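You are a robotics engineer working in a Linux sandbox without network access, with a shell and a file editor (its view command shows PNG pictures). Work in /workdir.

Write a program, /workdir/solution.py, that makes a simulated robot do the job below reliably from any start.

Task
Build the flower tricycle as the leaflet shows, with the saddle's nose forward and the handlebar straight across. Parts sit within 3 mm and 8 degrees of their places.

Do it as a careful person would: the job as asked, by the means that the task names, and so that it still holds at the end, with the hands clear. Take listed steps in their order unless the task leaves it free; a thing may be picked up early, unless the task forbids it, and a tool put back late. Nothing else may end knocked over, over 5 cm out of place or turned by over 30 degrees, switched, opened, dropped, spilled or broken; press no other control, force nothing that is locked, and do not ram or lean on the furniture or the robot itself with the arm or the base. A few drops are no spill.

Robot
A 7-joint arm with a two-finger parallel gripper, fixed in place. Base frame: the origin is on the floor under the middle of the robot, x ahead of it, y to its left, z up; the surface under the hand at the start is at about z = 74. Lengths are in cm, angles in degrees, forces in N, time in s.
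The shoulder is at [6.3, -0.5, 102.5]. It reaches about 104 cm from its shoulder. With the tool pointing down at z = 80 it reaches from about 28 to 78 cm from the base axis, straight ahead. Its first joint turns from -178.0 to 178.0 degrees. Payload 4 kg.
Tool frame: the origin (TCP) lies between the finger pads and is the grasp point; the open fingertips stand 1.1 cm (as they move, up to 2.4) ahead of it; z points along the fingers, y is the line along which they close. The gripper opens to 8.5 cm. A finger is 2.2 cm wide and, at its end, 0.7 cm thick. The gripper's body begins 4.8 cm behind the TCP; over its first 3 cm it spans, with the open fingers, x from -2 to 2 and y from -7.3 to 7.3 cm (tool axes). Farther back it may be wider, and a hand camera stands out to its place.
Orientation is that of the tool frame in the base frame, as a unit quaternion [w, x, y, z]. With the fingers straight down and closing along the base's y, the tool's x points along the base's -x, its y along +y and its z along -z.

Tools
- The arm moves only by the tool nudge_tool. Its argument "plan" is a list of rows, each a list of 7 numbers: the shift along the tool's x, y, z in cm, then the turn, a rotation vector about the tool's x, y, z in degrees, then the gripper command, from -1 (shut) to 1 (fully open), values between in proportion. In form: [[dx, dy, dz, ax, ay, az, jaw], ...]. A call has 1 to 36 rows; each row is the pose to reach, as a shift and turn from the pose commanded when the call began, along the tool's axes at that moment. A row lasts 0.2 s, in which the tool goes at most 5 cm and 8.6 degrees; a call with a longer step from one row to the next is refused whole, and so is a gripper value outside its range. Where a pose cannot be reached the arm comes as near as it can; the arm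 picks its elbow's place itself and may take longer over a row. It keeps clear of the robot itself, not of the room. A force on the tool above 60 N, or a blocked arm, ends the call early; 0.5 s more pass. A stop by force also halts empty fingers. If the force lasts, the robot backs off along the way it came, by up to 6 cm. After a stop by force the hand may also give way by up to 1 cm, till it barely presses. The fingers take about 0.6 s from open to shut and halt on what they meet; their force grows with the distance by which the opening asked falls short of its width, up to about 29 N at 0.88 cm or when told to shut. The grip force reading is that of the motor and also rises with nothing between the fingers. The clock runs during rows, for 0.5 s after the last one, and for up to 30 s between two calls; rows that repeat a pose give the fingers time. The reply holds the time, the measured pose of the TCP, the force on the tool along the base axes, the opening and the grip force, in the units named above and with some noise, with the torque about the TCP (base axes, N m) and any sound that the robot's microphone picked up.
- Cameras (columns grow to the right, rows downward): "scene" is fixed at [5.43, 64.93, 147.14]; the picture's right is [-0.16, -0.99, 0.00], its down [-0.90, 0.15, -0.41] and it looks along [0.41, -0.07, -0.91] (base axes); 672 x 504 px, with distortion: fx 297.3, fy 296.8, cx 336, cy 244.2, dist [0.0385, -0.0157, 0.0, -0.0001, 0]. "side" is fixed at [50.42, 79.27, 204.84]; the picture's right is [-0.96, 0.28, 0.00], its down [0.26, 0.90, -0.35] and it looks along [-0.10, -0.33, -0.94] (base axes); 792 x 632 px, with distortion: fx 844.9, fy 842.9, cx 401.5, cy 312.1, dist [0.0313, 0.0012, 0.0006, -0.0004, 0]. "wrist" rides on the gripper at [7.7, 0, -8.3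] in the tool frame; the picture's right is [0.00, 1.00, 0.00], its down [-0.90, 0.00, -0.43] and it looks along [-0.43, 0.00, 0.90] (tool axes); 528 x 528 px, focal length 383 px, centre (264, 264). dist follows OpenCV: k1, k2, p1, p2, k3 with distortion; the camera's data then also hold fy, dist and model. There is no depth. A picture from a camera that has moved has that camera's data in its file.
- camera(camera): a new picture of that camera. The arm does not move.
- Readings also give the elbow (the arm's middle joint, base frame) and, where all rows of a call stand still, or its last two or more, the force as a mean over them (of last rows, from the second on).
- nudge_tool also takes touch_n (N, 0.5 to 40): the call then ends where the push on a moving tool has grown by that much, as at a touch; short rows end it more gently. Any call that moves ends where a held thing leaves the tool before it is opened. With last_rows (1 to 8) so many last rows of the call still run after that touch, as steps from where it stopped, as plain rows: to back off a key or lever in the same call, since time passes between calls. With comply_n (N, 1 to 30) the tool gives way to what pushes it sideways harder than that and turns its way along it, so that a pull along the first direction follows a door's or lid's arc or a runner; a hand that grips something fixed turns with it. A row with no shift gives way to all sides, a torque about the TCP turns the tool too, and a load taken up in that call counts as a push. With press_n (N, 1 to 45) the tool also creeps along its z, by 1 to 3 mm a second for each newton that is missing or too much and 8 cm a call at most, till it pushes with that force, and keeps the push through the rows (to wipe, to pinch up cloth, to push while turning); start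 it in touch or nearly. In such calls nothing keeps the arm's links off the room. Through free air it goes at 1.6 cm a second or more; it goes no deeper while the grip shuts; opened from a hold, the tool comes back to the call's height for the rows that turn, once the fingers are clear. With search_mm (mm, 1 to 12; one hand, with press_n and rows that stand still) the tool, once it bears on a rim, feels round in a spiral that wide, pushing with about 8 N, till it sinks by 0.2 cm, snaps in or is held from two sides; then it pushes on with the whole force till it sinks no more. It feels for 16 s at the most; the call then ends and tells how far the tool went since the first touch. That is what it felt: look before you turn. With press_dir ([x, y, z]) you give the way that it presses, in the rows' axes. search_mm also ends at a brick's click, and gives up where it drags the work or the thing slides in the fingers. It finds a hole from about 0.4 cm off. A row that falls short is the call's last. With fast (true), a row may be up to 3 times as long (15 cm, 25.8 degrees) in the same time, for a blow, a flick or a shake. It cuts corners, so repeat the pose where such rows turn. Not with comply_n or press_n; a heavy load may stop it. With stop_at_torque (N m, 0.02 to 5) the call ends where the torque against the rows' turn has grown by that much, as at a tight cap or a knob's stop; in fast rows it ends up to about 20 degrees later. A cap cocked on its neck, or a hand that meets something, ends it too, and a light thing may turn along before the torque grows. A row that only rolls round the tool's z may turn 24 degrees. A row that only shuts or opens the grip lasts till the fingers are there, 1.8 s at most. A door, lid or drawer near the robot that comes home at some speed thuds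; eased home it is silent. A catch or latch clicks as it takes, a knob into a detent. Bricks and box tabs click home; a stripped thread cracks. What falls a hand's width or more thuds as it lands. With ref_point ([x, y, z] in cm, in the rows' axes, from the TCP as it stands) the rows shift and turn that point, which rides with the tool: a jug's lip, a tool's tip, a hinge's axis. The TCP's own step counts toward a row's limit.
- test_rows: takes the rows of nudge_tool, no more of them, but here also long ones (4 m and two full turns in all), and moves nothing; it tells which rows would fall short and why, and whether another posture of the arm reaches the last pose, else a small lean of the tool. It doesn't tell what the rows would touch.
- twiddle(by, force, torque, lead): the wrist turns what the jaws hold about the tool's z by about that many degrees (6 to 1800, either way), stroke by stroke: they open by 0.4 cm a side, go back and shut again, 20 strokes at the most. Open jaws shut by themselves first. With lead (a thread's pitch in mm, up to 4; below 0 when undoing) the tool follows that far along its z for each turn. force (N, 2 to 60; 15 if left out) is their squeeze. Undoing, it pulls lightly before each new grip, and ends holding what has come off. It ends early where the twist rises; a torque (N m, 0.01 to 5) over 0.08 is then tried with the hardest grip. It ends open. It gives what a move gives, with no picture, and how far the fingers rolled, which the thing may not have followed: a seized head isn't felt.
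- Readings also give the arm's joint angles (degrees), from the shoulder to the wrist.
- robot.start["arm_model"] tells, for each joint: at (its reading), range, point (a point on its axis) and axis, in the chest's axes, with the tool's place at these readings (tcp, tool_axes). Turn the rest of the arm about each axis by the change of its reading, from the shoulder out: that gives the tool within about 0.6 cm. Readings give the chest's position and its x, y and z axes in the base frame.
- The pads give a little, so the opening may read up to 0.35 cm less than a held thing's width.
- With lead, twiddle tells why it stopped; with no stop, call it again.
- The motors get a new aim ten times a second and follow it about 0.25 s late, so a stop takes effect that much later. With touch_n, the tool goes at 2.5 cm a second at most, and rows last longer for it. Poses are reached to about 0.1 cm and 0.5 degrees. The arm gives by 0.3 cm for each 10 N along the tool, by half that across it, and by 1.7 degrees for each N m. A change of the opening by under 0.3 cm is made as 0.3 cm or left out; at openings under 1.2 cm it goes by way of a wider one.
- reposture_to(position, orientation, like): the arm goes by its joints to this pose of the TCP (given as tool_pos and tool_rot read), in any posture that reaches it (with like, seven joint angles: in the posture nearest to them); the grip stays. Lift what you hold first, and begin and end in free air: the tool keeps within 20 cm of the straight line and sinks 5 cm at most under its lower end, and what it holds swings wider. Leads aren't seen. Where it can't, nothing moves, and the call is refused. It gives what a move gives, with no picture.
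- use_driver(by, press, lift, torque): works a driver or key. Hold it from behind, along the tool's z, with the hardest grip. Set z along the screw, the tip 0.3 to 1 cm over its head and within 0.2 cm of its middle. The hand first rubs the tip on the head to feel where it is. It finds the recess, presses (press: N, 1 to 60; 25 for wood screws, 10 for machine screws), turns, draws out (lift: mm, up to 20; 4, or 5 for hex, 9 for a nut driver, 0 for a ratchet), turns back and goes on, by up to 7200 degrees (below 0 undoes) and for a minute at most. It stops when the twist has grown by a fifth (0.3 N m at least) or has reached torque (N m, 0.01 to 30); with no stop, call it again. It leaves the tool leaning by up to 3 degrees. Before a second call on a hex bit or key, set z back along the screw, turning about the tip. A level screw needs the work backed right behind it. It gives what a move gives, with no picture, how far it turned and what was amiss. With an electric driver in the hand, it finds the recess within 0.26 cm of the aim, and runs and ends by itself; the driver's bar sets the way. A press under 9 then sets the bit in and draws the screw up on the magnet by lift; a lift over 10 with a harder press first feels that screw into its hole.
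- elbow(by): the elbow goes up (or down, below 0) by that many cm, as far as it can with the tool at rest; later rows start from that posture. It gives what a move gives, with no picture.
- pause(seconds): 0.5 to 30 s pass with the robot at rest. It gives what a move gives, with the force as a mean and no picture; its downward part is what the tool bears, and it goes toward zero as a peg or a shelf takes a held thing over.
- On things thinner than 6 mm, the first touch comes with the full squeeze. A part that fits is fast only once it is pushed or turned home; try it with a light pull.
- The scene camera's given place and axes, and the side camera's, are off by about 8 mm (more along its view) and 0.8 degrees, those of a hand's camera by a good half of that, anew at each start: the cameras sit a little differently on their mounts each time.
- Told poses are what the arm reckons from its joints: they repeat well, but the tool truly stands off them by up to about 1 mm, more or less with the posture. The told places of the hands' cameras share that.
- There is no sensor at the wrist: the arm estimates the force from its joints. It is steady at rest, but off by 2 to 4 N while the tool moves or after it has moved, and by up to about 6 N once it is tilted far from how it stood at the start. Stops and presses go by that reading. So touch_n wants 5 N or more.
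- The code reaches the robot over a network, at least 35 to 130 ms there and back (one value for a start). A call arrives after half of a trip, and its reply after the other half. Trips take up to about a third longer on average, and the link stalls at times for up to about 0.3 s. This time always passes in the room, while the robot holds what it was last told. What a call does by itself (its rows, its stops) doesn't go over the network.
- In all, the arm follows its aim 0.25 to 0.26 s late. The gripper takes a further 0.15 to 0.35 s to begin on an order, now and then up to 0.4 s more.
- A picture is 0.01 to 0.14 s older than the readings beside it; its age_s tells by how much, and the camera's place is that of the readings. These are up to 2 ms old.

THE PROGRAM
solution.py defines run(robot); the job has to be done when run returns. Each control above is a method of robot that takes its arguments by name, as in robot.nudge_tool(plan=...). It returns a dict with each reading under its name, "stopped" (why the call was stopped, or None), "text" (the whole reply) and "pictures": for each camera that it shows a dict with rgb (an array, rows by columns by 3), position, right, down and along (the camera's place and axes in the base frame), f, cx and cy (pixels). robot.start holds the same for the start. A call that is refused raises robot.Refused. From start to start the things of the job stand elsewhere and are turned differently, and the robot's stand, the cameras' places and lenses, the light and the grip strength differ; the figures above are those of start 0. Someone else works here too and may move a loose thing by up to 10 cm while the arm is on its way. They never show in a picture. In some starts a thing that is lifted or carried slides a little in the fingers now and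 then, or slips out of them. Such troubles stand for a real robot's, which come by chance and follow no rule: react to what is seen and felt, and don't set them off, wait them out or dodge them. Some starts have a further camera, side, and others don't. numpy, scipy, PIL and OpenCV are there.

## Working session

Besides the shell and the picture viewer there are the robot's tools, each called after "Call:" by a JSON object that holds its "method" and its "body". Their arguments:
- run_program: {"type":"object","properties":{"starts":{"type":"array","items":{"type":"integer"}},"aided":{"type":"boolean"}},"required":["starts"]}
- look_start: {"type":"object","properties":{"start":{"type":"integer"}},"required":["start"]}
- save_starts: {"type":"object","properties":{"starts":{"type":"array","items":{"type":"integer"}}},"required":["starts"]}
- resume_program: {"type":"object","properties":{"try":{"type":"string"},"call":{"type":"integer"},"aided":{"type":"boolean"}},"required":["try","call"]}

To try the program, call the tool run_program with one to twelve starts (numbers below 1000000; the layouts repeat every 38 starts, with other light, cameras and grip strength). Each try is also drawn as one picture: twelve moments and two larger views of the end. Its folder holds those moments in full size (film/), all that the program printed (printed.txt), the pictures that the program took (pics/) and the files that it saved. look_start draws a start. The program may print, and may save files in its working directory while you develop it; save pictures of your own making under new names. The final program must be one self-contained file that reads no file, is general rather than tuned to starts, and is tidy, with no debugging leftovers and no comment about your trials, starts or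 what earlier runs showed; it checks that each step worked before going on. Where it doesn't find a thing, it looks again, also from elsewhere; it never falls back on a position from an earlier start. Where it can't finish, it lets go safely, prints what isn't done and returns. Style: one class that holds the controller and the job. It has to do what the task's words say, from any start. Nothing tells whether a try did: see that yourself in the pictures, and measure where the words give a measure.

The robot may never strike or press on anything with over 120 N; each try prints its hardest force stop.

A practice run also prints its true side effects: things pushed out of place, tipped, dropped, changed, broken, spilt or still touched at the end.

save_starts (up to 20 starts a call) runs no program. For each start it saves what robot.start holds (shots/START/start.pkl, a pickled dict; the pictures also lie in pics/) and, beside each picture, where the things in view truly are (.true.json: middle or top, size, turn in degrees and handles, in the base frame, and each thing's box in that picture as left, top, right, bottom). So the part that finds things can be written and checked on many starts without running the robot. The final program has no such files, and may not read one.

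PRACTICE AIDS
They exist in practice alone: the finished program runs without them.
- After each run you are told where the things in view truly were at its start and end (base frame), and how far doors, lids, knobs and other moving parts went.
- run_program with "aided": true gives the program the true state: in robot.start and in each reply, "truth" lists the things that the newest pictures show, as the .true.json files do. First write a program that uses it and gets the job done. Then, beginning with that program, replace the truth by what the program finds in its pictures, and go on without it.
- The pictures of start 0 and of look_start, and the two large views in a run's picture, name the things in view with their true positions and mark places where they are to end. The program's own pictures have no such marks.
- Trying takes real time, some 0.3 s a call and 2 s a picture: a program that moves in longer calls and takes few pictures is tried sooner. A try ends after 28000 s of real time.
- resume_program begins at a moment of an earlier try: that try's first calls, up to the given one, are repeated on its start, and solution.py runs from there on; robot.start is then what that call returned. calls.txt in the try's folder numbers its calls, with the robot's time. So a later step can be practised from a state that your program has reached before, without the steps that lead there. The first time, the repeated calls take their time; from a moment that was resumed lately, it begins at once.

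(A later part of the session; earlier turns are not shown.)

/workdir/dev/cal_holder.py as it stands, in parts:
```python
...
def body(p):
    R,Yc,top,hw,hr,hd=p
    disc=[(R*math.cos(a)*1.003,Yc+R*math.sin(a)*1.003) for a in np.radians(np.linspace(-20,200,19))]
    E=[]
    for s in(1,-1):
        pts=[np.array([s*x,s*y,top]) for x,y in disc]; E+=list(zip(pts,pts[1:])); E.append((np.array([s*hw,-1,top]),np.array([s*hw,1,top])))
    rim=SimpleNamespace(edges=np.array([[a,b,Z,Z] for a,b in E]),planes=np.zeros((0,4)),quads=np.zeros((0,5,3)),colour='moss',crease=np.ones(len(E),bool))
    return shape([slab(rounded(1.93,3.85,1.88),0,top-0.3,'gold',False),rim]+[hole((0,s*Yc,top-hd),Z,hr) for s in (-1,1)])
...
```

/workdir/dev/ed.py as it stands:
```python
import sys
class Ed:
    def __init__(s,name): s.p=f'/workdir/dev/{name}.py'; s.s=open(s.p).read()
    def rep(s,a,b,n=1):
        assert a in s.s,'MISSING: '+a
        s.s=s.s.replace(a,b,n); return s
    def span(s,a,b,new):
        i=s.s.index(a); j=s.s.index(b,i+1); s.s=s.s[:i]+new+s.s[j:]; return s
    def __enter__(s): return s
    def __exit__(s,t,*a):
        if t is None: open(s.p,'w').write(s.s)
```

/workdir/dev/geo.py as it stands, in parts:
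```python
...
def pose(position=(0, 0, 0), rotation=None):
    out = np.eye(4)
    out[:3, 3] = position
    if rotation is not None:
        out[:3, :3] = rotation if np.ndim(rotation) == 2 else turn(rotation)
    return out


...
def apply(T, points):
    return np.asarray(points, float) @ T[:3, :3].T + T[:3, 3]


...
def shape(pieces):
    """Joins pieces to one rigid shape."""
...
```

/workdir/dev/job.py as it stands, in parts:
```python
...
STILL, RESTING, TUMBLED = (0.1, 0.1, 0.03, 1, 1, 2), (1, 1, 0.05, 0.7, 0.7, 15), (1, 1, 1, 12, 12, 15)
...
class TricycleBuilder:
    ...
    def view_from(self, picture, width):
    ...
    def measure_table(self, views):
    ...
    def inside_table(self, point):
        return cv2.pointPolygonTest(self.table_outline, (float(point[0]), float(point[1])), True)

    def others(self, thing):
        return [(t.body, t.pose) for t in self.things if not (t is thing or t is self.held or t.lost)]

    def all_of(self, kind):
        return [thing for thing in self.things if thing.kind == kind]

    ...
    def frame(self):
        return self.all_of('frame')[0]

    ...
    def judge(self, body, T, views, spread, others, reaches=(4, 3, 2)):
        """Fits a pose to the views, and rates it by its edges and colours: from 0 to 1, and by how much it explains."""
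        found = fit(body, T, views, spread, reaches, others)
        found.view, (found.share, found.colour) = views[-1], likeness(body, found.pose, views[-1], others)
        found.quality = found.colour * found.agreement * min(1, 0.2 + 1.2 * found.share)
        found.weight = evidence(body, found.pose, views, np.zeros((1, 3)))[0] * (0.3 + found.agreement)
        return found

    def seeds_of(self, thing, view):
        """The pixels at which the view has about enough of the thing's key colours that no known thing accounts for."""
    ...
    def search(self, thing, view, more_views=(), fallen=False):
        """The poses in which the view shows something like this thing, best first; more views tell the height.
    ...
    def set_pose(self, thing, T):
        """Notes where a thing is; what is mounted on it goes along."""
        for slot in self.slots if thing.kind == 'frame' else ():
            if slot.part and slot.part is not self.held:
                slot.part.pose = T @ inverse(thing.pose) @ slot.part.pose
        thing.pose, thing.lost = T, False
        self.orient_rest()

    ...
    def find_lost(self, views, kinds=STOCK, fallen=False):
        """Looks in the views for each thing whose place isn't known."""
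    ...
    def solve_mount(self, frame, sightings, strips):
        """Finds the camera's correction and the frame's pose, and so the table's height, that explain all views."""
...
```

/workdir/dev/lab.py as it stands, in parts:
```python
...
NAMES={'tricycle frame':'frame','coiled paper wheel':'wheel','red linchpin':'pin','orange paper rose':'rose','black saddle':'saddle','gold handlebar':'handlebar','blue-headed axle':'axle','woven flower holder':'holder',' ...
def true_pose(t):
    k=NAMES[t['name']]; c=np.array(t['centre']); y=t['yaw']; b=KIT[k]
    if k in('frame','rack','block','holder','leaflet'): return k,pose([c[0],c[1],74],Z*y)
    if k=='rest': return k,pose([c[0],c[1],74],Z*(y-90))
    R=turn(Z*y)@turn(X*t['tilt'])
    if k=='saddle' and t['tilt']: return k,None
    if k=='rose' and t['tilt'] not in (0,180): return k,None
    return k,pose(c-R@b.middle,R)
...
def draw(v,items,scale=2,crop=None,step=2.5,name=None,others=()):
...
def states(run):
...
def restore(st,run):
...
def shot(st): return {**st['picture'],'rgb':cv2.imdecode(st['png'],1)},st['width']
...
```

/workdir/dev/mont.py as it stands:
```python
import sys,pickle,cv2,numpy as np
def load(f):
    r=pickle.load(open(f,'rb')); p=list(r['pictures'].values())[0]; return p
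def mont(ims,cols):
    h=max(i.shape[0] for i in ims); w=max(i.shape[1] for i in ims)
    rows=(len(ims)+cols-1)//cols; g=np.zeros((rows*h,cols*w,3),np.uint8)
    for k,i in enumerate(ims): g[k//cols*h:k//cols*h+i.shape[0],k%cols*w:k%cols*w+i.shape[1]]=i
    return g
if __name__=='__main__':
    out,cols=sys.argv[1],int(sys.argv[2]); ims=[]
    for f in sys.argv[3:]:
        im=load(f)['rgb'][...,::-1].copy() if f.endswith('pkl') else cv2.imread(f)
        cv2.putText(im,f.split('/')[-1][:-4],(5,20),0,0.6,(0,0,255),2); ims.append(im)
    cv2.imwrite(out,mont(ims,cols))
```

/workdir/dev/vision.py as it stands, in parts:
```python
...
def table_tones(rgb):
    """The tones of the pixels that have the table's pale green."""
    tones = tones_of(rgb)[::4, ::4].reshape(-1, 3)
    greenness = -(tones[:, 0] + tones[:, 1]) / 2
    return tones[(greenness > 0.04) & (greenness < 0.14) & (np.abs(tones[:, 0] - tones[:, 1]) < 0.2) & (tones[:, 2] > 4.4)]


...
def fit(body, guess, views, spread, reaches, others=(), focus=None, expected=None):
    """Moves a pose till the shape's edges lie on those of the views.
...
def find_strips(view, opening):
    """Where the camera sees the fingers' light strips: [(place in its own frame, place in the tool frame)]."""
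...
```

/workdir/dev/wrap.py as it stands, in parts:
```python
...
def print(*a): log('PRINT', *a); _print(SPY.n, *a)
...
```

Call:
{"method": "run_program", "body": {"starts": [246,247,248,249,250,251,252,253,254,255], "aided": true}}

```text
start 246: the program ran to its end; ended at 40 s after 15 calls; force stops 0; side effects: none; picture: runs/037_start246/film.png
truly, at the start (base frame, cm): tricycle frame middle [41.8, 9.9, 80.5], turned 35.0 degrees; coiled paper wheel middle [40.2, 42.0, 79.1], turned -120.0 degrees; coiled paper wheel middle [45.9, 38.7, 79.1], turned -120.0 degrees; coiled paper wheel middle [51.6, 35.8, 79.1], turned -120.0 degrees; red linchpin middle [40.4, -15.3, 74.8], turned 151.0 degrees; orange paper rose middle [63.2, -28.9, 76.2], turned -51.0 degrees; red linchpin middle [61.5, 2.3, 74.8], turned -163.0 degrees; orange paper rose middle [53.7, -33.7, 76.2], turned -99.0 degrees; black saddle middle [46.0, -26.6, 76.3], turned -65.0 degrees; gold handlebar middle [54.0, -27.3, 77.5], turned -90.0 degrees; blue-headed axle middle [31.3, -14.0, 76.1], turned -73.0 degrees; woven flower holder middle [33.0, -29.8, 75.7], turned 19.0 degrees; leaflet middle [75.8, 1.6, 87.3], turned -93.0 degrees; pin block middle [50.0, -20.5, 75.2], turned -90.0 degrees; axle rest middle [30.7, -14.2, 75.1], turned -73.0 degrees
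truly, at the end (base frame, cm): tricycle frame middle [41.8, 9.9, 80.5], turned 35.0 degrees; coiled paper wheel middle [40.2, 42.0, 79.1], turned -120.0 degrees; coiled paper wheel middle [45.9, 38.7, 79.1], turned -120.0 degrees; coiled paper wheel middle [51.6, 35.8, 79.1], turned -120.0 degrees; red linchpin middle [40.4, -15.3, 74.8], turned 151.0 degrees; orange paper rose middle [63.2, -28.9, 76.2], turned -51.0 degrees; red linchpin middle [61.5, 2.3, 74.8], turned -163.0 degrees; orange paper rose middle [53.7, -33.7, 76.2], turned -99.0 degrees; black saddle middle [46.0, -26.6, 76.3], turned -65.0 degrees; gold handlebar middle [54.0, -27.3, 77.5], turned -90.0 degrees; blue-headed axle middle [31.3, -14.0, 76.1], turned -73.0 degrees; woven flower holder middle [33.0, -29.8, 75.7], turned 19.0 degrees; axle rest middle [30.7, -14.2, 75.1], turned -73.0 degrees; leaflet middle [75.8, 1.6, 87.3], turned -93.0 degrees; pin block middle [50.0, -20.5, 75.2], turned -90.0 degrees; wheel stand middle [45.9, 38.9, 75.0], turned -120.0 degrees
^^^^^^^
  File "solution.py", line 1432, in search
    floors = self.floors_at(place) if body.is_part else [self.table]
             ~~~~~~~~~~~~~~^^^^^^^
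  File "solution.py", line 1395, in floors_at
    if (np.abs(apply(inverse(t.pose), point)[:2]) < t.body.corners[:, :2].max(0)).all()]
                     ~~~~~~~^^^^^^^^
  File "solution.py", line 53, in inverse
    return pose(-T[:3, :3].T @ T[:3, 3], T[:3, :3].T)
                 ~^^^^^^^^
TypeError: 'NoneType' object is not subscriptable

start 247: the program ran to its end; ended at 838 s after 452 calls; force stops 0; side effects: none; picture: runs/037_start247/film.png
truly, at the start (base frame, cm): tricycle frame middle [37.2, 39.0, 80.5], turned 134.0 degrees; coiled paper wheel middle [12.0, 44.4, 79.1], turned -47.0 degrees; coiled paper wheel middle [16.8, 48.8, 79.1], turned -47.0 degrees; coiled paper wheel middle [21.3, 53.5, 79.1], turned -47.0 degrees; red linchpin middle [46.2, 8.1, 74.8], turned 138.0 degrees; orange paper rose middle [30.5, 26.2, 76.2], turned 153.0 degrees; red linchpin middle [75.3, 26.1, 74.8], turned 85.0 degrees; orange paper rose middle [70.6, 42.9, 76.2], turned 135.0 degrees; black saddle middle [54.6, 53.4, 74.9], turned 43.0 degrees; gold handlebar middle [71.6, 18.9, 77.5], turned -45.0 degrees; blue-headed axle middle [48.1, 17.4, 76.1], turned -38.0 degrees; woven flower holder middle [54.4, 9.6, 75.7], turned -122.0 degrees; wheel stand middle [16.7, 49.0, 75.0], turned -47.0 degrees
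truly, at the end (base frame, cm): tricycle frame middle [37.3, 39.1, 80.5], turned 135.0 degrees; coiled paper wheel middle [31.1, 45.2, 79.9], turned 135.0 degrees; coiled paper wheel middle [47.3, 36.6, 80.1], turned -45.0 degrees; coiled paper wheel middle [39.5, 29.0, 80.1], turned -45.0 degrees; red linchpin middle [38.0, 27.5, 80.9], turned 104.0 degrees; orange paper rose middle [42.0, 31.4, 85.5], turned 152.0 degrees; red linchpin middle [48.9, 38.0, 80.9], turned 14.0 degrees; orange paper rose middle [44.8, 34.1, 85.5], turned 146.0 degrees; black saddle middle [38.6, 37.7, 84.7], turned 134.0 degrees; gold handlebar middle [35.3, 41.1, 88.1], turned -45.0 degrees; blue-headed axle middle [31.9, 46.0, 79.9], turned 135.0 degrees; woven flower holder middle [43.5, 32.8, 83.6], turned -46.0 degrees; wheel stand middle [16.7, 49.0, 75.0], turned -47.0 degrees; axle rest middle [47.8, 17.0, 75.1], turned -39.0 degrees; leaflet middle [57.2, 67.2, 87.3], turned -43.0 degrees; pin block middle [64.0, 20.9, 75.2], turned -45.0 degrees
248 front axle: the axle left the fingers
452 The tricycle is built.

start 248: the program ran to its end; ended at 710 s after 407 calls; force stops 0; side effects: none; picture: runs/037_start248/film.png
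truly, at the start (base frame, cm): tricycle frame middle [33.9, 41.3, 80.5], turned -40.0 degrees; coiled paper wheel middle [9.9, 56.0, 79.1], turned -70.0 degrees; coiled paper wheel middle [16.0, 58.2, 79.1], turned -70.0 degrees; coiled paper wheel middle [22.0, 60.7, 79.1], turned -70.0 degrees; red linchpin middle [36.1, 13.1, 74.8], turned 96.0 degrees; orange paper rose middle [48.9, 28.8, 76.2], turned -60.0 degrees; red linchpin middle [45.0, 13.3, 74.8], turned 114.0 degrees; orange paper rose middle [47.0, 50.7, 76.2], turned -41.0 degrees; black saddle middle [61.7, 33.9, 75.2], turned -58.0 degrees; gold handlebar middle [70.6, 18.3, 77.5], turned -49.0 degrees; blue-headed axle middle [42.4, 21.2, 76.1], turned -35.0 degrees; woven flower holder middle [54.3, 9.6, 75.7], turned -101.0 degrees; wheel stand middle [15.9, 58.4, 75.0], turned -70.0 degrees
truly, at the end (base frame, cm): tricycle frame middle [33.9, 41.3, 80.5], turned -40.0 degrees; coiled paper wheel middle [40.6, 35.7, 79.9], turned -40.0 degrees; coiled paper wheel middle [30.7, 51.1, 80.1], turned -40.0 degrees; coiled paper wheel middle [23.6, 42.8, 80.1], turned 139.0 degrees; red linchpin middle [22.3, 41.1, 80.9], turned -103.0 degrees; orange paper rose middle [28.5, 48.5, 85.5], turned 53.0 degrees; red linchpin middle [32.1, 52.7, 80.9], turned -115.0 degrees; orange paper rose middle [26.0, 45.4, 85.5], turned -132.0 degrees; black saddle middle [32.4, 42.5, 84.7], turned -40.0 degrees; gold handlebar middle [36.0, 39.5, 88.1], turned -40.0 degrees; blue-headed axle middle [39.8, 34.9, 79.9], turned -40.0 degrees; woven flower holder middle [27.2, 47.0, 83.6], turned -40.0 degrees; wheel stand middle [15.9, 58.4, 75.0], turned -70.0 degrees; axle rest middle [42.1, 20.7, 75.1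], turned -35.0 degrees; leaflet middle [61.7, 62.9, 87.3], turned -40.0 degrees
407 The tricycle is built.

start 249: the program ran to its end; ended at 800 s after 425 calls; force stops 0; side effects: none; picture: runs/037_start249/film.png
truly, at the start (base frame, cm): tricycle frame middle [40.3, 32.7, 80.5], turned 18.0 degrees; coiled paper wheel middle [23.4, 49.5, 79.1], turned -55.0 degrees; coiled paper wheel middle [28.8, 53.2, 79.1], turned -55.0 degrees; coiled paper wheel middle [34.0, 57.2, 79.1], turned -55.0 degrees; red linchpin middle [42.2, 10.8, 74.8], turned -45.0 degrees; orange paper rose middle [73.3, 6.0, 76.2], turned 151.0 degrees; red linchpin middle [75.9, 28.0, 74.8], turned 8.0 degrees; orange paper rose middle [58.2, -0.3, 76.2], turned -36.0 degrees; black saddle middle [57.3, 6.9, 75.2], turned -75.0 degrees; gold handlebar middle [73.4, 18.1, 77.5], turned -51.0 degrees; blue-headed axle middle [50.7, 15.3, 76.1], turned -49.0 degrees; woven flower holder middle [70.2, -4.5, 75.7], turned -157.0 degrees; axle rest middle [50.3, 15.0, 75.1], turned -49.0 degrees; pin block middle [66.0, 20.9, 75.2], turned -51.0 degrees
truly, at the end (base frame, cm): tricycle frame middle [40.3, 32.7, 80.5], turned 19.0 degrees; coiled paper wheel middle [30.2, 35.1, 80.1], turned 18.0 degrees; coiled paper wheel middle [33.7, 24.7, 80.1], turned 19.0 degrees; coiled paper wheel middle [48.6, 35.5, 79.9], turned 19.0 degrees; red linchpin middle [29.4, 37.1, 80.9], turned -110.0 degrees; orange paper rose middle [32.6, 28.1, 85.5], turned -64.0 degrees; red linchpin middle [34.3, 22.7, 80.9], turned -95.0 degrees; orange paper rose middle [31.3, 31.8, 85.5], turned -148.0 degrees; black saddle middle [38.5, 32.1, 84.7], turned 18.0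 degrees; gold handlebar middle [43.0, 33.6, 88.1], turned 19.0 degrees; blue-headed axle middle [48.9, 34.5, 79.9], turned 19.0 degrees; woven flower holder middle [31.9, 30.0, 83.6], turned 19.0 degrees; wheel stand middle [28.7, 53.3, 75.0], turned -55.0 degrees; axle rest middle [50.3, 15.0, 75.1], turned -49.0 degrees; leaflet middle [62.8, 55.1, 87.3], turned -48.0 degrees; pin block middle [66.0, 20.9, 75.2], turned -51.0 degrees
425 The tricycle is built.

start 250: the program ran to its end; ended at 1230 s after 558 calls; force stops 0; side effects: none; picture: runs/037_start250/film.png
truly, at the start (base frame, cm): tricycle frame middle [34.9, 35.8, 80.5], turned -15.0 degrees; coiled paper wheel middle [16.9, 53.7, 79.1], turned -56.0 degrees; coiled paper wheel middle [22.3, 57.3, 79.1], turned -56.0 degrees; coiled paper wheel middle [27.5, 61.2, 79.1], turned -56.0 degrees; red linchpin middle [49.4, 4.1, 74.8], turned -151.0 degrees; orange paper rose middle [47.9, 54.2, 76.2], turned 29.0 degrees; red linchpin middle [59.1, 43.7, 74.8], turned 166.0 degrees; orange paper rose middle [56.8, -2.5, 76.2], turned -86.0 degrees; black saddle middle [83.2, 14.9, 75.2], turned -4.0 degrees; gold handlebar middle [71.6, 18.9, 77.5], turned -45.0 degrees; blue-headed axle middle [49.1, 16.6, 76.1], turned -67.0 degrees; woven flower holder middle [59.1, 6.8, 75.7], turned -55.0 degrees; wheel stand middle [22.2, 57.5, 75.0], turned -56.0 degrees
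truly, at the end (base frame, cm): tricycle frame middle [34.9, 35.8, 80.5], turned -14.0 degrees; coiled paper wheel middle [27.7, 43.3, 80.1], turned -14.0 degrees; coiled paper wheel middle [25.0, 32.7, 80.1], turned 166.0 degrees; coiled paper wheel middle [43.3, 33.8, 79.9], turned 166.0 degrees; red linchpin middle [28.3, 45.3, 80.9], turned -103.0 degrees; orange paper rose middle [26.9, 39.8, 85.5], turned -59.0 degrees; red linchpin middle [24.5, 30.6, 80.9], turned -162.0 degrees; orange paper rose middle [25.9, 36.1, 85.5], turned -52.0 degrees; black saddle middle [33.1, 36.2, 84.7], turned -15.0 degrees; gold handlebar middle [37.6, 35.1, 88.1], turned -14.0 degrees; blue-headed axle middle [43.1, 32.7, 79.9], turned -14.0 degrees; woven flower holder middle [26.4, 38.0, 83.6], turned -14.0 degrees; wheel stand middle [22.1, 57.7, 75.0], turned -56.0 degrees; axle rest middle [48.6, 16.4, 75.1], turned -67.0 degrees; leaflet middle [57.5, 64.4, 87.3], turned -43.0 degrees
152 right linchpin: the pin lies otherwise than planned for
156 right linchpin: the pin lies otherwise than planned for
160 right linchpin: the pin lies otherwise than planned for
175 right linchpin: the fingers did not close on the pin
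194 right linchpin: the fingers did not close on the pin
213 right linchpin: the fingers did not close on the pin
225 right linchpin: the pin lies otherwise than planned for
233 right linchpin: the pin lies otherwise than planned for
241 right linchpin: the pin lies otherwise than planned for
256 right linchpin: the fingers did not close on the pin
517 saddle: the saddle did not go in
558 The tricycle is built.

start 251: the program ran to its end; ended at 725 s after 239 calls; force stops 0; side effects: none; picture: runs/037_start251/film.png
truly, at the start (base frame, cm): tricycle frame middle [31.2, 32.1, 80.5], turned 83.0 degrees; coiled paper wheel middle [9.7, 47.2, 79.1], turned -48.0 degrees; coiled paper wheel middle [14.6, 51.6, 79.1], turned -48.0 degrees; coiled paper wheel middle [19.2, 56.2, 79.1], turned -48.0 degrees; red linchpin middle [36.8, 6.4, 74.8], turned -46.0 degrees; orange paper rose middle [65.6, 0.9, 76.2], turned -156.0 degrees; red linchpin middle [40.4, 5.2, 74.8], turned 48.0 degrees; orange paper rose middle [73.3, 31.1, 76.2], turned -138.0 degrees; black saddle middle [45.8, 2.3, 75.2], turned 61.0 degrees; gold handlebar middle [67.1, 13.7, 77.5], turned -47.0 degrees; blue-headed axle middle [44.0, 12.0, 76.1], turned -57.0 degrees; woven flower holder middle [53.4, 4.1, 75.7], turned 17.0 degrees; axle rest middle [43.5, 11.7, 75.1], turned -57.0 degrees; pin block middle [59.6, 15.9, 75.2], turned -47.0 degrees; leaflet middle [47.3, 64.7, 87.3], turned -36.0 degrees; wheel stand middle [14.5, 51.7, 75.0], turned -48.0 degrees
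truly, at the end (base frame, cm): tricycle frame middle [31.2, 32.0, 80.5], turned 83.0 degrees; coiled paper wheel middle [9.7, 47.2, 79.1], turned -48.0 degrees; coiled paper wheel middle [35.5, 22.6, 80.1], turned -97.0 degrees; coiled paper wheel middle [24.7, 24.0, 80.1], turned -97.0 degrees; red linchpin middle [30.6, 28.1, 77.4], turned 14.0 degrees; orange paper rose middle [65.6, 0.9, 76.2], turned -156.0 degrees; red linchpin middle [22.5, 24.2, 80.9], turned -97.0 degrees; orange paper rose middle [73.3, 31.1, 76.2], turned -138.0 degrees; black saddle middle [45.8, 2.3, 75.2], turned 61.0 degrees; gold handlebar middle [67.1, 13.7, 77.5], turned -47.0 degrees; blue-headed axle middle [44.0, 12.0, 76.1], turned -57.0 degrees; woven flower holder middle [53.4, 4.1, 75.7], turned 17.0 degrees; small enamel tin middle [26.7, 99.1, 77.6], turned -59.0 degrees; leaflet middle [47.3, 64.7, 87.3], turned -36.0 degrees; wheel stand middle [14.5, 51.7, 75.0], turned -48.0 degrees
174 right linchpin: the pin left the fingers
190 right linchpin: what looks like a pin lies out of reach
202 right linchpin: what looks like a pin lies out of reach
214 right linchpin: what looks like a pin lies out of reach
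239 right linchpin: no pin was found
239 Not done: right linchpin, front wheel, front axle, flower holder, left rose, right rose, saddle, handlebar

start 252: the program ran to its end; ended at 752 s after 421 calls; force stops 0; side effects: none; picture: runs/037_start252/film.png
truly, at the start (base frame, cm): tricycle frame middle [39.8, 31.3, 80.5], turned 44.0 degrees; coiled paper wheel middle [18.1, 41.8, 79.1], turned -48.0 degrees; coiled paper wheel middle [22.9, 46.2, 79.1], turned -48.0 degrees; coiled paper wheel middle [27.4, 50.8, 79.1], turned -48.0 degrees; red linchpin middle [65.5, -4.1, 74.8], turned 80.0 degrees; orange paper rose middle [55.6, 29.1, 76.2], turned -42.0 degrees; red linchpin middle [79.3, 18.1, 74.8], turned 0.0 degrees; orange paper rose middle [73.7, 25.5, 76.2], turned -87.0 degrees; black saddle middle [74.1, 2.8, 75.2], turned 60.0 degrees; gold handlebar middle [69.2, 13.3, 77.5], turned -40.0 degrees; blue-headed axle middle [44.8, 11.2, 76.1], turned -46.0 degrees; woven flower holder middle [53.0, 1.4, 75.7], turned -3.0 degrees; wheel stand middle [22.8, 46.3, 75.0], turned -48.0 degrees; leaflet middle [55.7, 61.5, 87.3], turned -35.0 degrees; axle rest middle [44.4, 10.8, 75.1], turned -46.0 degrees; pin block middle [61.4, 14.7, 75.2], turned -40.0 degrees
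truly, at the end (base frame, cm): tricycle frame middle [39.8, 31.3, 80.5], turned 44.0 degrees; coiled paper wheel middle [45.9, 37.4, 79.9], turned 44.0 degrees; coiled paper wheel middle [29.6, 29.1, 80.1], turned -136.0 degrees; coiled paper wheel middle [37.2, 21.2, 80.1], turned 44.0 degrees; red linchpin middle [28.2, 30.7, 80.9], turned -104.0 degrees; orange paper rose middle [32.1, 26.5, 85.5], turned -59.0 degrees; red linchpin middle [38.7, 19.8, 80.9], turned -105.0 degrees; orange paper rose middle [34.8, 23.7, 85.5], turned -118.0 degrees; black saddle middle [38.4, 30.0, 84.7], turned 43.0 degrees; gold handlebar middle [41.8, 33.2, 88.1], turned 44.0 degrees; blue-headed axle middle [46.7, 36.6, 79.9], turned 44.0 degrees; woven flower holder middle [33.4, 25.1, 83.6], turned 44.0 degrees; wheel stand middle [22.8, 46.3, 75.0], turned -48.0 degrees; axle rest middle [44.4, 10.8, 75.1], turned -46.0 degrees; leaflet middle [55.7, 61.5, 87.3], turned -35.0 degrees; pin block middle [61.4, 14.7, 75.2], turned -40.0 degrees
421 The tricycle is built.

start 253: the program ran to its end; ended at 684 s after 390 calls; force stops 0; side effects: none; picture: runs/037_start253/film.png
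truly, at the start (base frame, cm): tricycle frame middle [41.6, 42.3, 80.5], turned -140.0 degrees; coiled paper wheel middle [21.2, 57.9, 79.1], turned -71.0 degrees; coiled paper wheel middle [27.4, 60.1, 79.1], turned -71.0 degrees; coiled paper wheel middle [33.4, 62.5, 79.1], turned -71.0 degrees; red linchpin middle [55.9, 1.0, 74.8], turned 153.0 degrees; orange paper rose middle [91.0, 30.3, 76.2], turned -163.0 degrees; red linchpin middle [65.9, 9.5, 74.8], turned -33.0 degrees; orange paper rose middle [47.8, 24.8, 76.2], turned -53.0 degrees; black saddle middle [63.7, -0.9, 75.2], turned 130.0 degrees; gold handlebar middle [78.7, 18.9, 77.5], turned -45.0 degrees; blue-headed axle middle [56.2, 11.3, 76.1], turned -23.0 degrees; woven flower holder middle [58.3, 36.1, 75.7], turned 175.0 degrees; axle rest middle [56.0, 10.8, 75.1], turned -23.0 degrees; pin block middle [71.1, 20.9, 75.2], turned -45.0 degrees
truly, at the end (base frame, cm): tricycle frame middle [41.6, 42.4, 80.5], turned -139.0 degrees; coiled paper wheel middle [35.1, 36.7, 79.9], turned -139.0 degrees; coiled paper wheel middle [51.9, 44.0, 80.1], turned -140.0 degrees; coiled paper wheel middle [44.7, 52.3, 80.1], turned -139.0 degrees; red linchpin middle [53.4, 42.4, 80.9], turned 24.0 degrees; orange paper rose middle [47.1, 49.6, 85.5], turned 161.0 degrees; red linchpin middle [43.3, 53.8, 80.9], turned 25.0 degrees; orange paper rose middle [49.6, 46.7, 85.5], turned -108.0 degrees; black saddle middle [43.1, 43.6, 84.7], turned -140.0 degrees; gold handlebar middle [39.5, 40.5, 88.1], turned 40.0 degrees; blue-headed axle middle [34.4, 37.5, 79.9], turned -139.0 degrees; woven flower holder middle [48.3, 48.2, 83.6], turned -139.0 degrees; wheel stand middle [27.3, 60.2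, 75.0], turned -71.0 degrees; leaflet middle [68.7, 62.2, 87.3], turned -41.0 degrees
390 The tricycle is built.

start 254: the program ran to its end; ended at 769 s after 418 calls; force stops 0; side effects: none; picture: runs/037_start254/film.png
truly, at the start (base frame, cm): tricycle frame middle [37.8, 36.8, 80.5], turned -51.0 degrees; coiled paper wheel middle [16.5, 60.9, 79.1], turned -69.0 degrees; coiled paper wheel middle [22.6, 63.2, 79.1], turned -69.0 degrees; coiled paper wheel middle [28.5, 65.9, 79.1], turned -69.0 degrees; red linchpin middle [63.6, 13.0, 74.8], turned -146.0 degrees; orange paper rose middle [74.0, 35.1, 76.2], turned 11.0 degrees; red linchpin middle [52.1, 52.5, 74.8], turned -57.0 degrees; orange paper rose middle [52.9, 44.8, 76.2], turned -66.0 degrees; black saddle middle [59.1, 34.4, 76.1], turned 100.0 degrees; gold handlebar middle [74.4, 21.8, 77.5], turned -42.0 degrees; blue-headed axle middle [49.7, 15.1, 76.1], turned -14.0 degrees; woven flower holder middle [61.8, 3.9, 75.7], turned -144.0 degrees
truly, at the end (base frame, cm): tricycle frame middle [37.8, 36.8, 80.5], turned -50.0 degrees; coiled paper wheel middle [28.0, 40.1, 80.1], turned -50.0 degrees; coiled paper wheel middle [36.4, 47.0, 80.1], turned -50.0 degrees; coiled paper wheel middle [43.4, 30.1, 79.9], turned 130.0 degrees; red linchpin middle [26.4, 38.6, 80.9], turned -124.0 degrees; orange paper rose middle [30.7, 42.4, 85.5], turned -104.0 degrees; red linchpin middle [38.0, 48.4, 80.9], turned -113.0 degrees; orange paper rose middle [33.7, 44.8, 85.5], turned -95.0 degrees; black saddle middle [36.6, 38.2, 84.7], turned -50.0 degrees; gold handlebar middle [39.6, 34.6, 88.1], turned -51.0 degrees; blue-headed axle middle [42.6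, 29.4, 79.9], turned -50.0 degrees; woven flower holder middle [32.2, 43.6, 83.6], turned 129.0 degrees; wheel stand middle [22.5, 63.4, 75.0], turned -69.0 degrees; axle rest middle [49.5, 14.6, 75.1], turned -14.0 degrees; leaflet middle [63.5, 69.3, 87.3], turned -53.0 degrees
418 The tricycle is built.

start 255: the program ran to its end; ended at 799 s after 407 calls; force stops 0; side effects: none; picture: runs/037_start255/film.png
truly, at the start (base frame, cm): tricycle frame middle [33.5, 32.0, 80.5], turned 131.0 degrees; coiled paper wheel middle [19.2, 47.5, 79.1], turned -39.0 degrees; coiled paper wheel middle [23.3, 52.5, 79.1], turned -39.0 degrees; coiled paper wheel middle [27.1, 57.8, 79.1], turned -39.0 degrees; red linchpin middle [41.9, 42.2, 74.8], turned -132.0 degrees; orange paper rose middle [51.8, 32.7, 76.2], turned 159.0 degrees; red linchpin middle [39.8, 4.5, 74.8], turned 74.0 degrees; orange paper rose middle [72.8, 3.7, 76.2], turned -143.0 degrees; black saddle middle [73.6, 40.3, 75.2], turned 72.0 degrees; gold handlebar middle [68.2, 11.1, 77.5], turned -55.0 degrees; blue-headed axle middle [47.4, 8.5, 76.1], turned -45.0 degrees; woven flower holder middle [56.3, -1.7, 75.7], turned -173.0 degrees; wheel stand middle [23.1, 52.6, 75.0], turned -39.0 degrees
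truly, at the end (base frame, cm): tricycle frame middle [33.5, 32.0, 80.5], turned 131.0 degrees; coiled paper wheel middle [35.2, 21.8, 80.1], turned -49.0 degrees; coiled paper wheel middle [43.4, 29.0, 80.1], turned -49.0 degrees; coiled paper wheel middle [27.7, 38.5, 79.9], turned 131.0 degrees; red linchpin middle [33.7, 20.3, 80.9], turned 73.0 degrees; orange paper rose middle [37.8, 24.1, 85.5], turned 49.0 degrees; red linchpin middle [44.9, 30.4, 80.9], turned 40.0 degrees; orange paper rose middle [40.7, 26.6, 85.5], turned 159.0 degrees; black saddle middle [34.8, 30.6, 84.7], turned 132.0 degrees; gold handlebar middle [31.7, 34.1, 88.1], turned -49.0 degrees; blue-headed axle middle [28.5, 39.2, 79.9], turned 131.0 degrees; woven flower holder middle [39.3, 25.4, 83.6], turned 132.0 degrees; wheel stand middle [23.1, 52.6, 75.0], turned -39.0 degrees; leaflet middle [56.7, 58.8, 87.3], turned -52.0 degrees; axle rest middle [47.0, 8.1, 75.1], turned -45.0 degrees; pin block middle [61.0, 14.4, 75.2], turned -55.0 degrees
316 saddle: the saddle is not where it was
407 The tricycle is built.
```

```bash
cd /workdir; export OMP_NUM_THREADS=1 OPENBLAS_NUM_THREADS=1; cat > dev/t43.py <<'E'
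exec(open('/workdir/dev/lab.py').read())
run='037_start246'; S=states(run); print([s['n'] for s in S])
b=restore(S[-1],run); sw=[s for s in S if not s['things']]
tr=[true_pose(t)[1] for s in S for t in s['truth'] if t['name']=='pin block'][0]
b.correction=np.eye(4); V=[b.view_from(*shot(s)) for s in sw]; blk=b.all_of('block')[0]; ims=[]
for v in V:
    j=b.judge(blk.body,tr,[v],RESTING,b.others(blk)); print(round(j.share,2),round(j.colour,2),round(j.agreement,2),'seeds',b.seeds_of(blk,v),[(round(f.quality,2),f.pose[:3,3]) for f in b.search(blk,v,V)])
    ims.append(np.vstack([draw(v,[(blk.body,j.pose)],scale=0.6),cv2.cvtColor(cv2.resize(v.colours[blk.body.keys[0]],None,fx=0.6,fy=0.6),8)]))
cv2.imwrite('/tmp/v.png',np.hstack(ims[:4])); print(blk.body.keys,blk.body.key_area)
E
python3 dev/t43.py; sed -n '/^def patches_of/,/^def middles_of/p' dev/vision.py
```

```text
[2, 4, 6, 9, 12, 15]
0.76 0.36 0.95 seeds [array([ 19.883, 337.773])] []
0.02 0.77 0.99 seeds [array([180.923, 271.138])] []
1.0 0.34 0.93 seeds [] []
['wood'] 250
def patches_of(view, colours, free, scale):
    """The pixels of each patch of these colours; scale is in pixels to the cm."""
    mask = np.uint8(np.maximum.reduce([view.colours[c] for c in colours]) > 200) * free
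    mask = cv2.morphologyEx(mask, cv2.MORPH_OPEN, np.ones((3, 3)))
    mask = cv2.morphologyEx(mask, cv2.MORPH_CLOSE, np.ones((int(scale / 8) * 2 + 3,) * 2))
    count, labels = cv2.connectedComponents(mask)
    return [np.argwhere(labels == k)[:, ::-1] for k in range(1, count)]


def middles_of(pixels, count):
```

View /tmp/v.png

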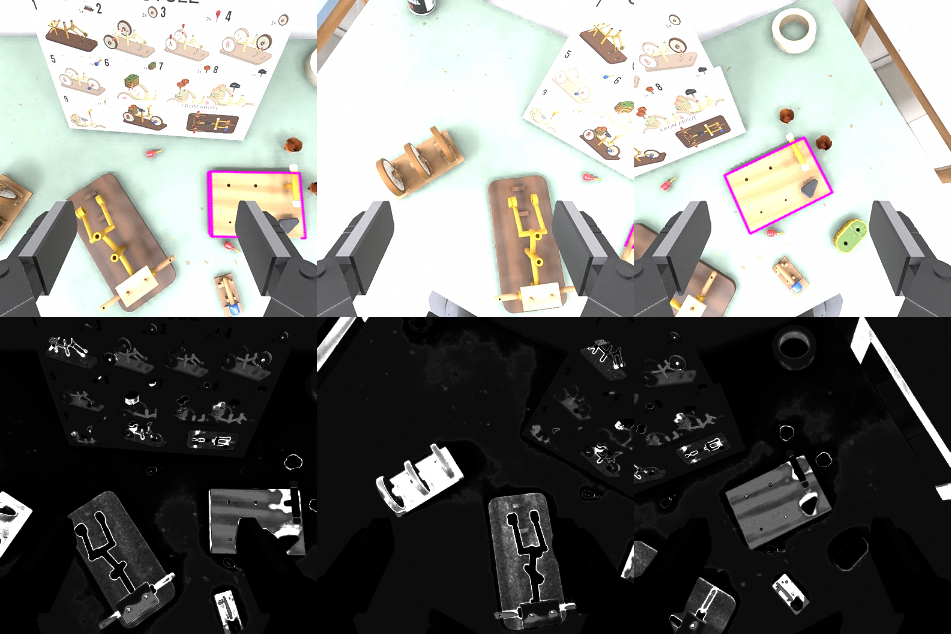

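```bash
cd /workdir; export OMP_NUM_THREADS=1 OPENBLAS_NUM_THREADS=1; cat dev/palette.py | cut -c1-150; cat > dev/t44.py <<'E'
exec(open('/workdir/dev/lab.py').read())
R={}
for d in glob.glob('/workdir/runs/0*_start*'):
    s=int(d.split('start')[1]); fs=sorted(glob.glob(d+'/pics/00[1-9]_wrist.png'))
    if not fs or s in R: continue
    im=cv2.imread(fs[0])[...,::-1]; t=np.median(table_tones(im),0)
    R[s]=(round(float((im.max(2)>=252).mean()),2),round(float((im.min(2)>=250).mean()),2),*np.round(t,2).tolist())
L=sorted(R.items(),key=lambda k:-k[1][0]); print(len(L)); [print(l) for l in L[:9]]; print(sorted(R.items(),key=lambda k:k[1][-1])[:4])
E
python3 dev/t44.py
```

```text
# ---------------------------------------------------------------- colours

# Each colour's mean tone, counted from the table's, and the triangular matrix that brings its spread to one.
PALETTE = [
    ('table', (0.003, -0.001, 0.025), (45.8, 15.2, -0.7, 36.4, 0.2, 4.3)),
    ('table', (0.053, -0.061, 0.281), (39.8, 5.4, -2.0, 30.8, 0.6, 6.6)),
    ('walnut', (0.324, -0.075, -0.623), (31.9, 21.9, -0.2, 18.3, -0.9, 4.5)),
    ('gold', (0.343, -0.808, -0.219), (20.8, 3.4, 0.8, 7.7, -0.4, 3.3)),
    ('brass', (0.240, -0.443, -0.066), (18.8, 5.3, 1.1, 5.3, -1.6, 4.1)),
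    ('wood', (0.344, -0.211, -0.324), (30.5, 14.5, 0.0, 14.8, -0.3, 3.0)),
    ('wood', (0.293, -0.220, 0.189), (12.3, 4.6, 4.5, 13.1, 2.5, 9.6)),
    ('pale', (0.201, -0.149, 0.224), (16.0, 8.9, 2.6, 17.6, -1.8, 5.2)),
    ('brown', (0.410, -0.331, -0.571), (30.8, 12.0, -1.2, 16.8, -1.2, 4.0)),
    ('white', (0.139, 0.038, 0.085), (28.5, 15.9, 1.4, 20.6, -2.1, 2.7)),
    ('black', (0.066, 0.080, -0.908), (22.7, -5.3, 0.2, 16.4, -0.5, 3.9)),
    ('red', (0.926, 0.129, -0.648), (7.9, -2.7, 2.8, 18.6, 0.0, 3.7)),
    ('blue', (-0.225, 0.517, -0.264), (13.3, 7.9, -0.0, 12.4, 2.6, 4.1)),
    ('rose', (0.774, -0.476, -1.455), (12.5, 4.4, 2.9, 7.0, 0.7, 2.9)),
    ('rose', (0.657, -0.527, -0.737), (13.3, 6.0, 2.2, 8.5, 0.6, 2.9)),
    ('rose', (0.392, -0.361, -0.096), (11.8, 5.6, 3.8, 8.8, -2.9, 5.7)),
    ('stem', (-0.197, -0.496, -0.337), (17.5, -2.6, -0.7, 9.4, 1.9, 2.5)),
    ('moss', (-0.061, -0.354, -0.245), (27.5, 3.2, 0.0, 20.4, -0.0, 4.5)),]
ODD_COLOUR = 1.0
93
(246, (0.48, 0.27, -0.10999999940395355, -0.05999999865889549, 5.53000020980835))
(162, (0.3, 0.13, -0.09000000357627869, -0.09000000357627869, 5.309999942779541))
(232, (0.16, 0.13, -0.14000000059604645, -0.029999999329447746, 5.170000076293945))
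(183, (0.15, 0.12, -0.14000000059604645, -0.03999999910593033, 5.239999771118164))
(5, (0.14, 0.07, -0.10000000149011612, -0.10999999940395355, 5.260000228881836))
(213, (0.14, 0.05, -0.10000000149011612, -0.10999999940395355, 5.239999771118164))
(254, (0.13, 0.1, -0.09000000357627869, -0.10999999940395355, 5.269999980926514))
(60, (0.12, 0.11, -0.14000000059604645, -0.07000000029802322, 5.260000228881836))
(244, (0.1, 0.05, -0.11999999731779099, -0.10000000149011612, 5.110000133514404))
[(1024, (0.0, 0.0, -0.11999999731779099, -0.03999999910593033, 4.889999866485596)), (54, (0.0, 0.0, -0.12999999523162842, -0.05999999865889549, 4.940000057220459)), (1003, (0.0, 0.0, -0.10999999940395355, -0.03999999910593033, 4.940000057220459)), (76, (0.0, 0.0, -0.10000000149011612, -0.07000000029802322, 4.96999979019165))]
```

```bash
cd /workdir/dev; export OMP_NUM_THREADS=1 OPENBLAS_NUM_THREADS=1; python3 - <<'E'
from ed import Ed
with Ed('job') as e:
    e.rep("""for t in self.all_of(kind)]
        return [self.table] + [self.table + height for t, height in tops
                               if (np.abs""","""for t in self.all_of(kind)]
        return [self.table] + [self.table + height for t, height in tops if t.pose is not None
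                               and (np.abs""")
E
cat > t45.py <<'E'
exec(open('/workdir/dev/lab.py').read())
def resurvey(run):
    S=states(run); sw=[s for s in S if not s['things']]
    cal=[s for s in S if s['things'] and not np.abs(s['correction']-np.eye(4)).max()>0]
    b=restore(cal[0],run); b.correction=np.eye(4); b.table=74.
    for t in b.things: t.lost,t.pose=True,None
    V=[b.view_from(*shot(s)) for s in sw]; b.measure_table(V); b.find_lost(V,['leaflet','frame'])
    sight,strips=[],[]
    for s in cal:
        b.camera_readings=s['camera_readings']; v=b.view_from(*shot(s)); strips+=find_strips(v.in_hand,round(s['opening'],1)); f=b.search(b.frame,v)
        if f: seen=fit(b.frame.body,f[0].pose,[v],(2,)*6,(8,5,3,2,2)); b.set_pose(b.frame,seen.pose); sight.append((v,seen))
    ok=b.solve_mount(b.frame,sight[-3:],strips); b.all_of('leaflet')[0].lost=True
    V=[b.view_from(*shot(s)) for s in sw]; b.find_lost(V)
    tr=[t for s in S[:len(sw)+len(cal)] for t in s['truth']]; out=[]
    for t in b.things:
        c=[np.array(x['centre']) for x in tr if NAMES.get(x['name'])==t.kind]
        if t.lost: out.append(t.kind+':LOST'+str([round(b.inside_table(p)) for p in c[:1]]))
        elif c and (e:=min(np.linalg.norm(apply(t.pose,t.body.middle)-p) for p in c))>0.6: out.append(f'{t.kind}:{e:.1f}')
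    print(run,ok,len(strips),np.round(b.table_tone,2),'area',round(cv2.contourArea(b.table_outline)),*out); return b,V
if __name__=='__main__':
    for run in sys.argv[1:]: b,V=resurvey(run)
    print(np.round(b.table_outline[::3,0]).astype(int).tolist())
E
python3 t45.py 037_start246; ls ../runs | grep -E "start(18|56|94|132|170|208)$"
```

```text
037_start246 True 6 [-0.1  -0.06  5.54] area 4735 leaflet:58.9 block:LOST[5] holder:LOST[-14] wheel:LOST[-13] wheel:LOST[-13] wheel:LOST[-13] axle:LOST[-10] rest:LOST[-11] pin:LOST[-2] saddle:LOST[0]
[[93, -39], [86, 58], [46, 31], [56, -53], [65, -55], [88, -55]]
028_start132
```

```bash
cd /workdir/runs/037_start246/pics; ls | grep png | tr '\n' ' '; python3 - <<'E'
import cv2,numpy as np
f=['000_scene','000_wrist','009_wrist','012_wrist']
ims=[cv2.imread(k+'.png') for k in f]
ims=[cv2.resize(i,None,fx=330/i.shape[0],fy=330/i.shape[0],interpolation=cv2.INTER_AREA) for i in ims]
cv2.imwrite('/tmp/v.png',np.hstack(ims))
E
```

```text
000_scene.png 000_side.png 000_wrist.png 003_wrist.png 005_wrist.png 007_wrist.png 011_wrist.png 015_wrist.png 019_wrist.png [ WARN:0@0.039] global loadsave.cpp:275 findDecoder imread_('009_wrist.png'): can't open/read file: check file path/integrity
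[ WARN:0@0.039] global loadsave.cpp:275 findDecoder imread_('012_wrist.png'): can't open/read file: check file path/integrity
Traceback (most recent call last):
  File "<stdin>", line 4, in <module>
AttributeError: 'NoneType' object has no attribute 'shape'
```

View /tmp/v.png

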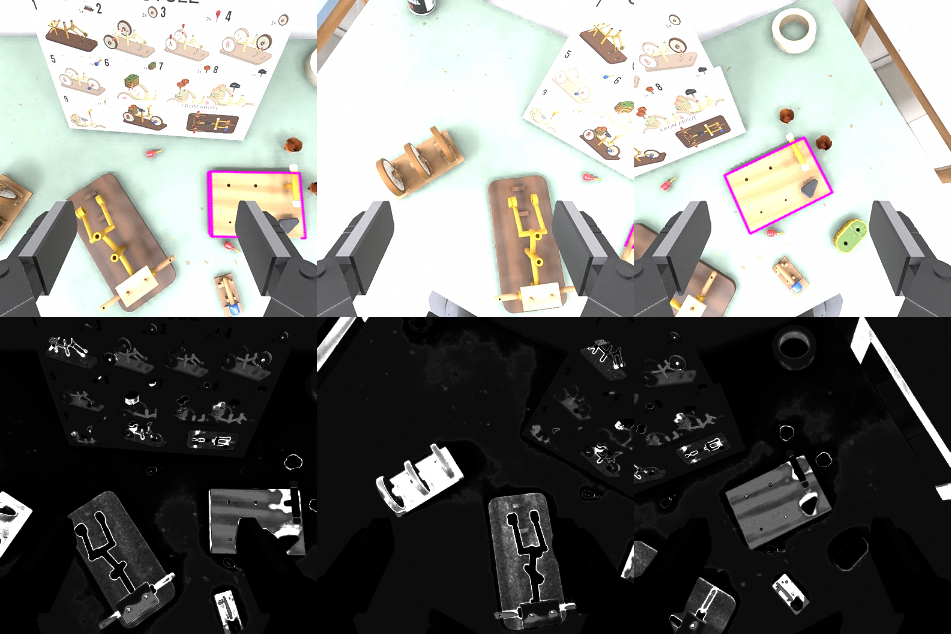

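```bash
cd /workdir/runs/037_start246/pics; python3 - <<'E'
import cv2,numpy as np
f=['000_scene','000_wrist','011_wrist','015_wrist']
ims=[cv2.imread(k+'.png') for k in f]
ims=[cv2.resize(i,None,fx=330/i.shape[0],fy=330/i.shape[0],interpolation=cv2.INTER_AREA) for i in ims]
cv2.imwrite('/tmp/w.png',np.hstack(ims))
E
```

```text
(no output)
```

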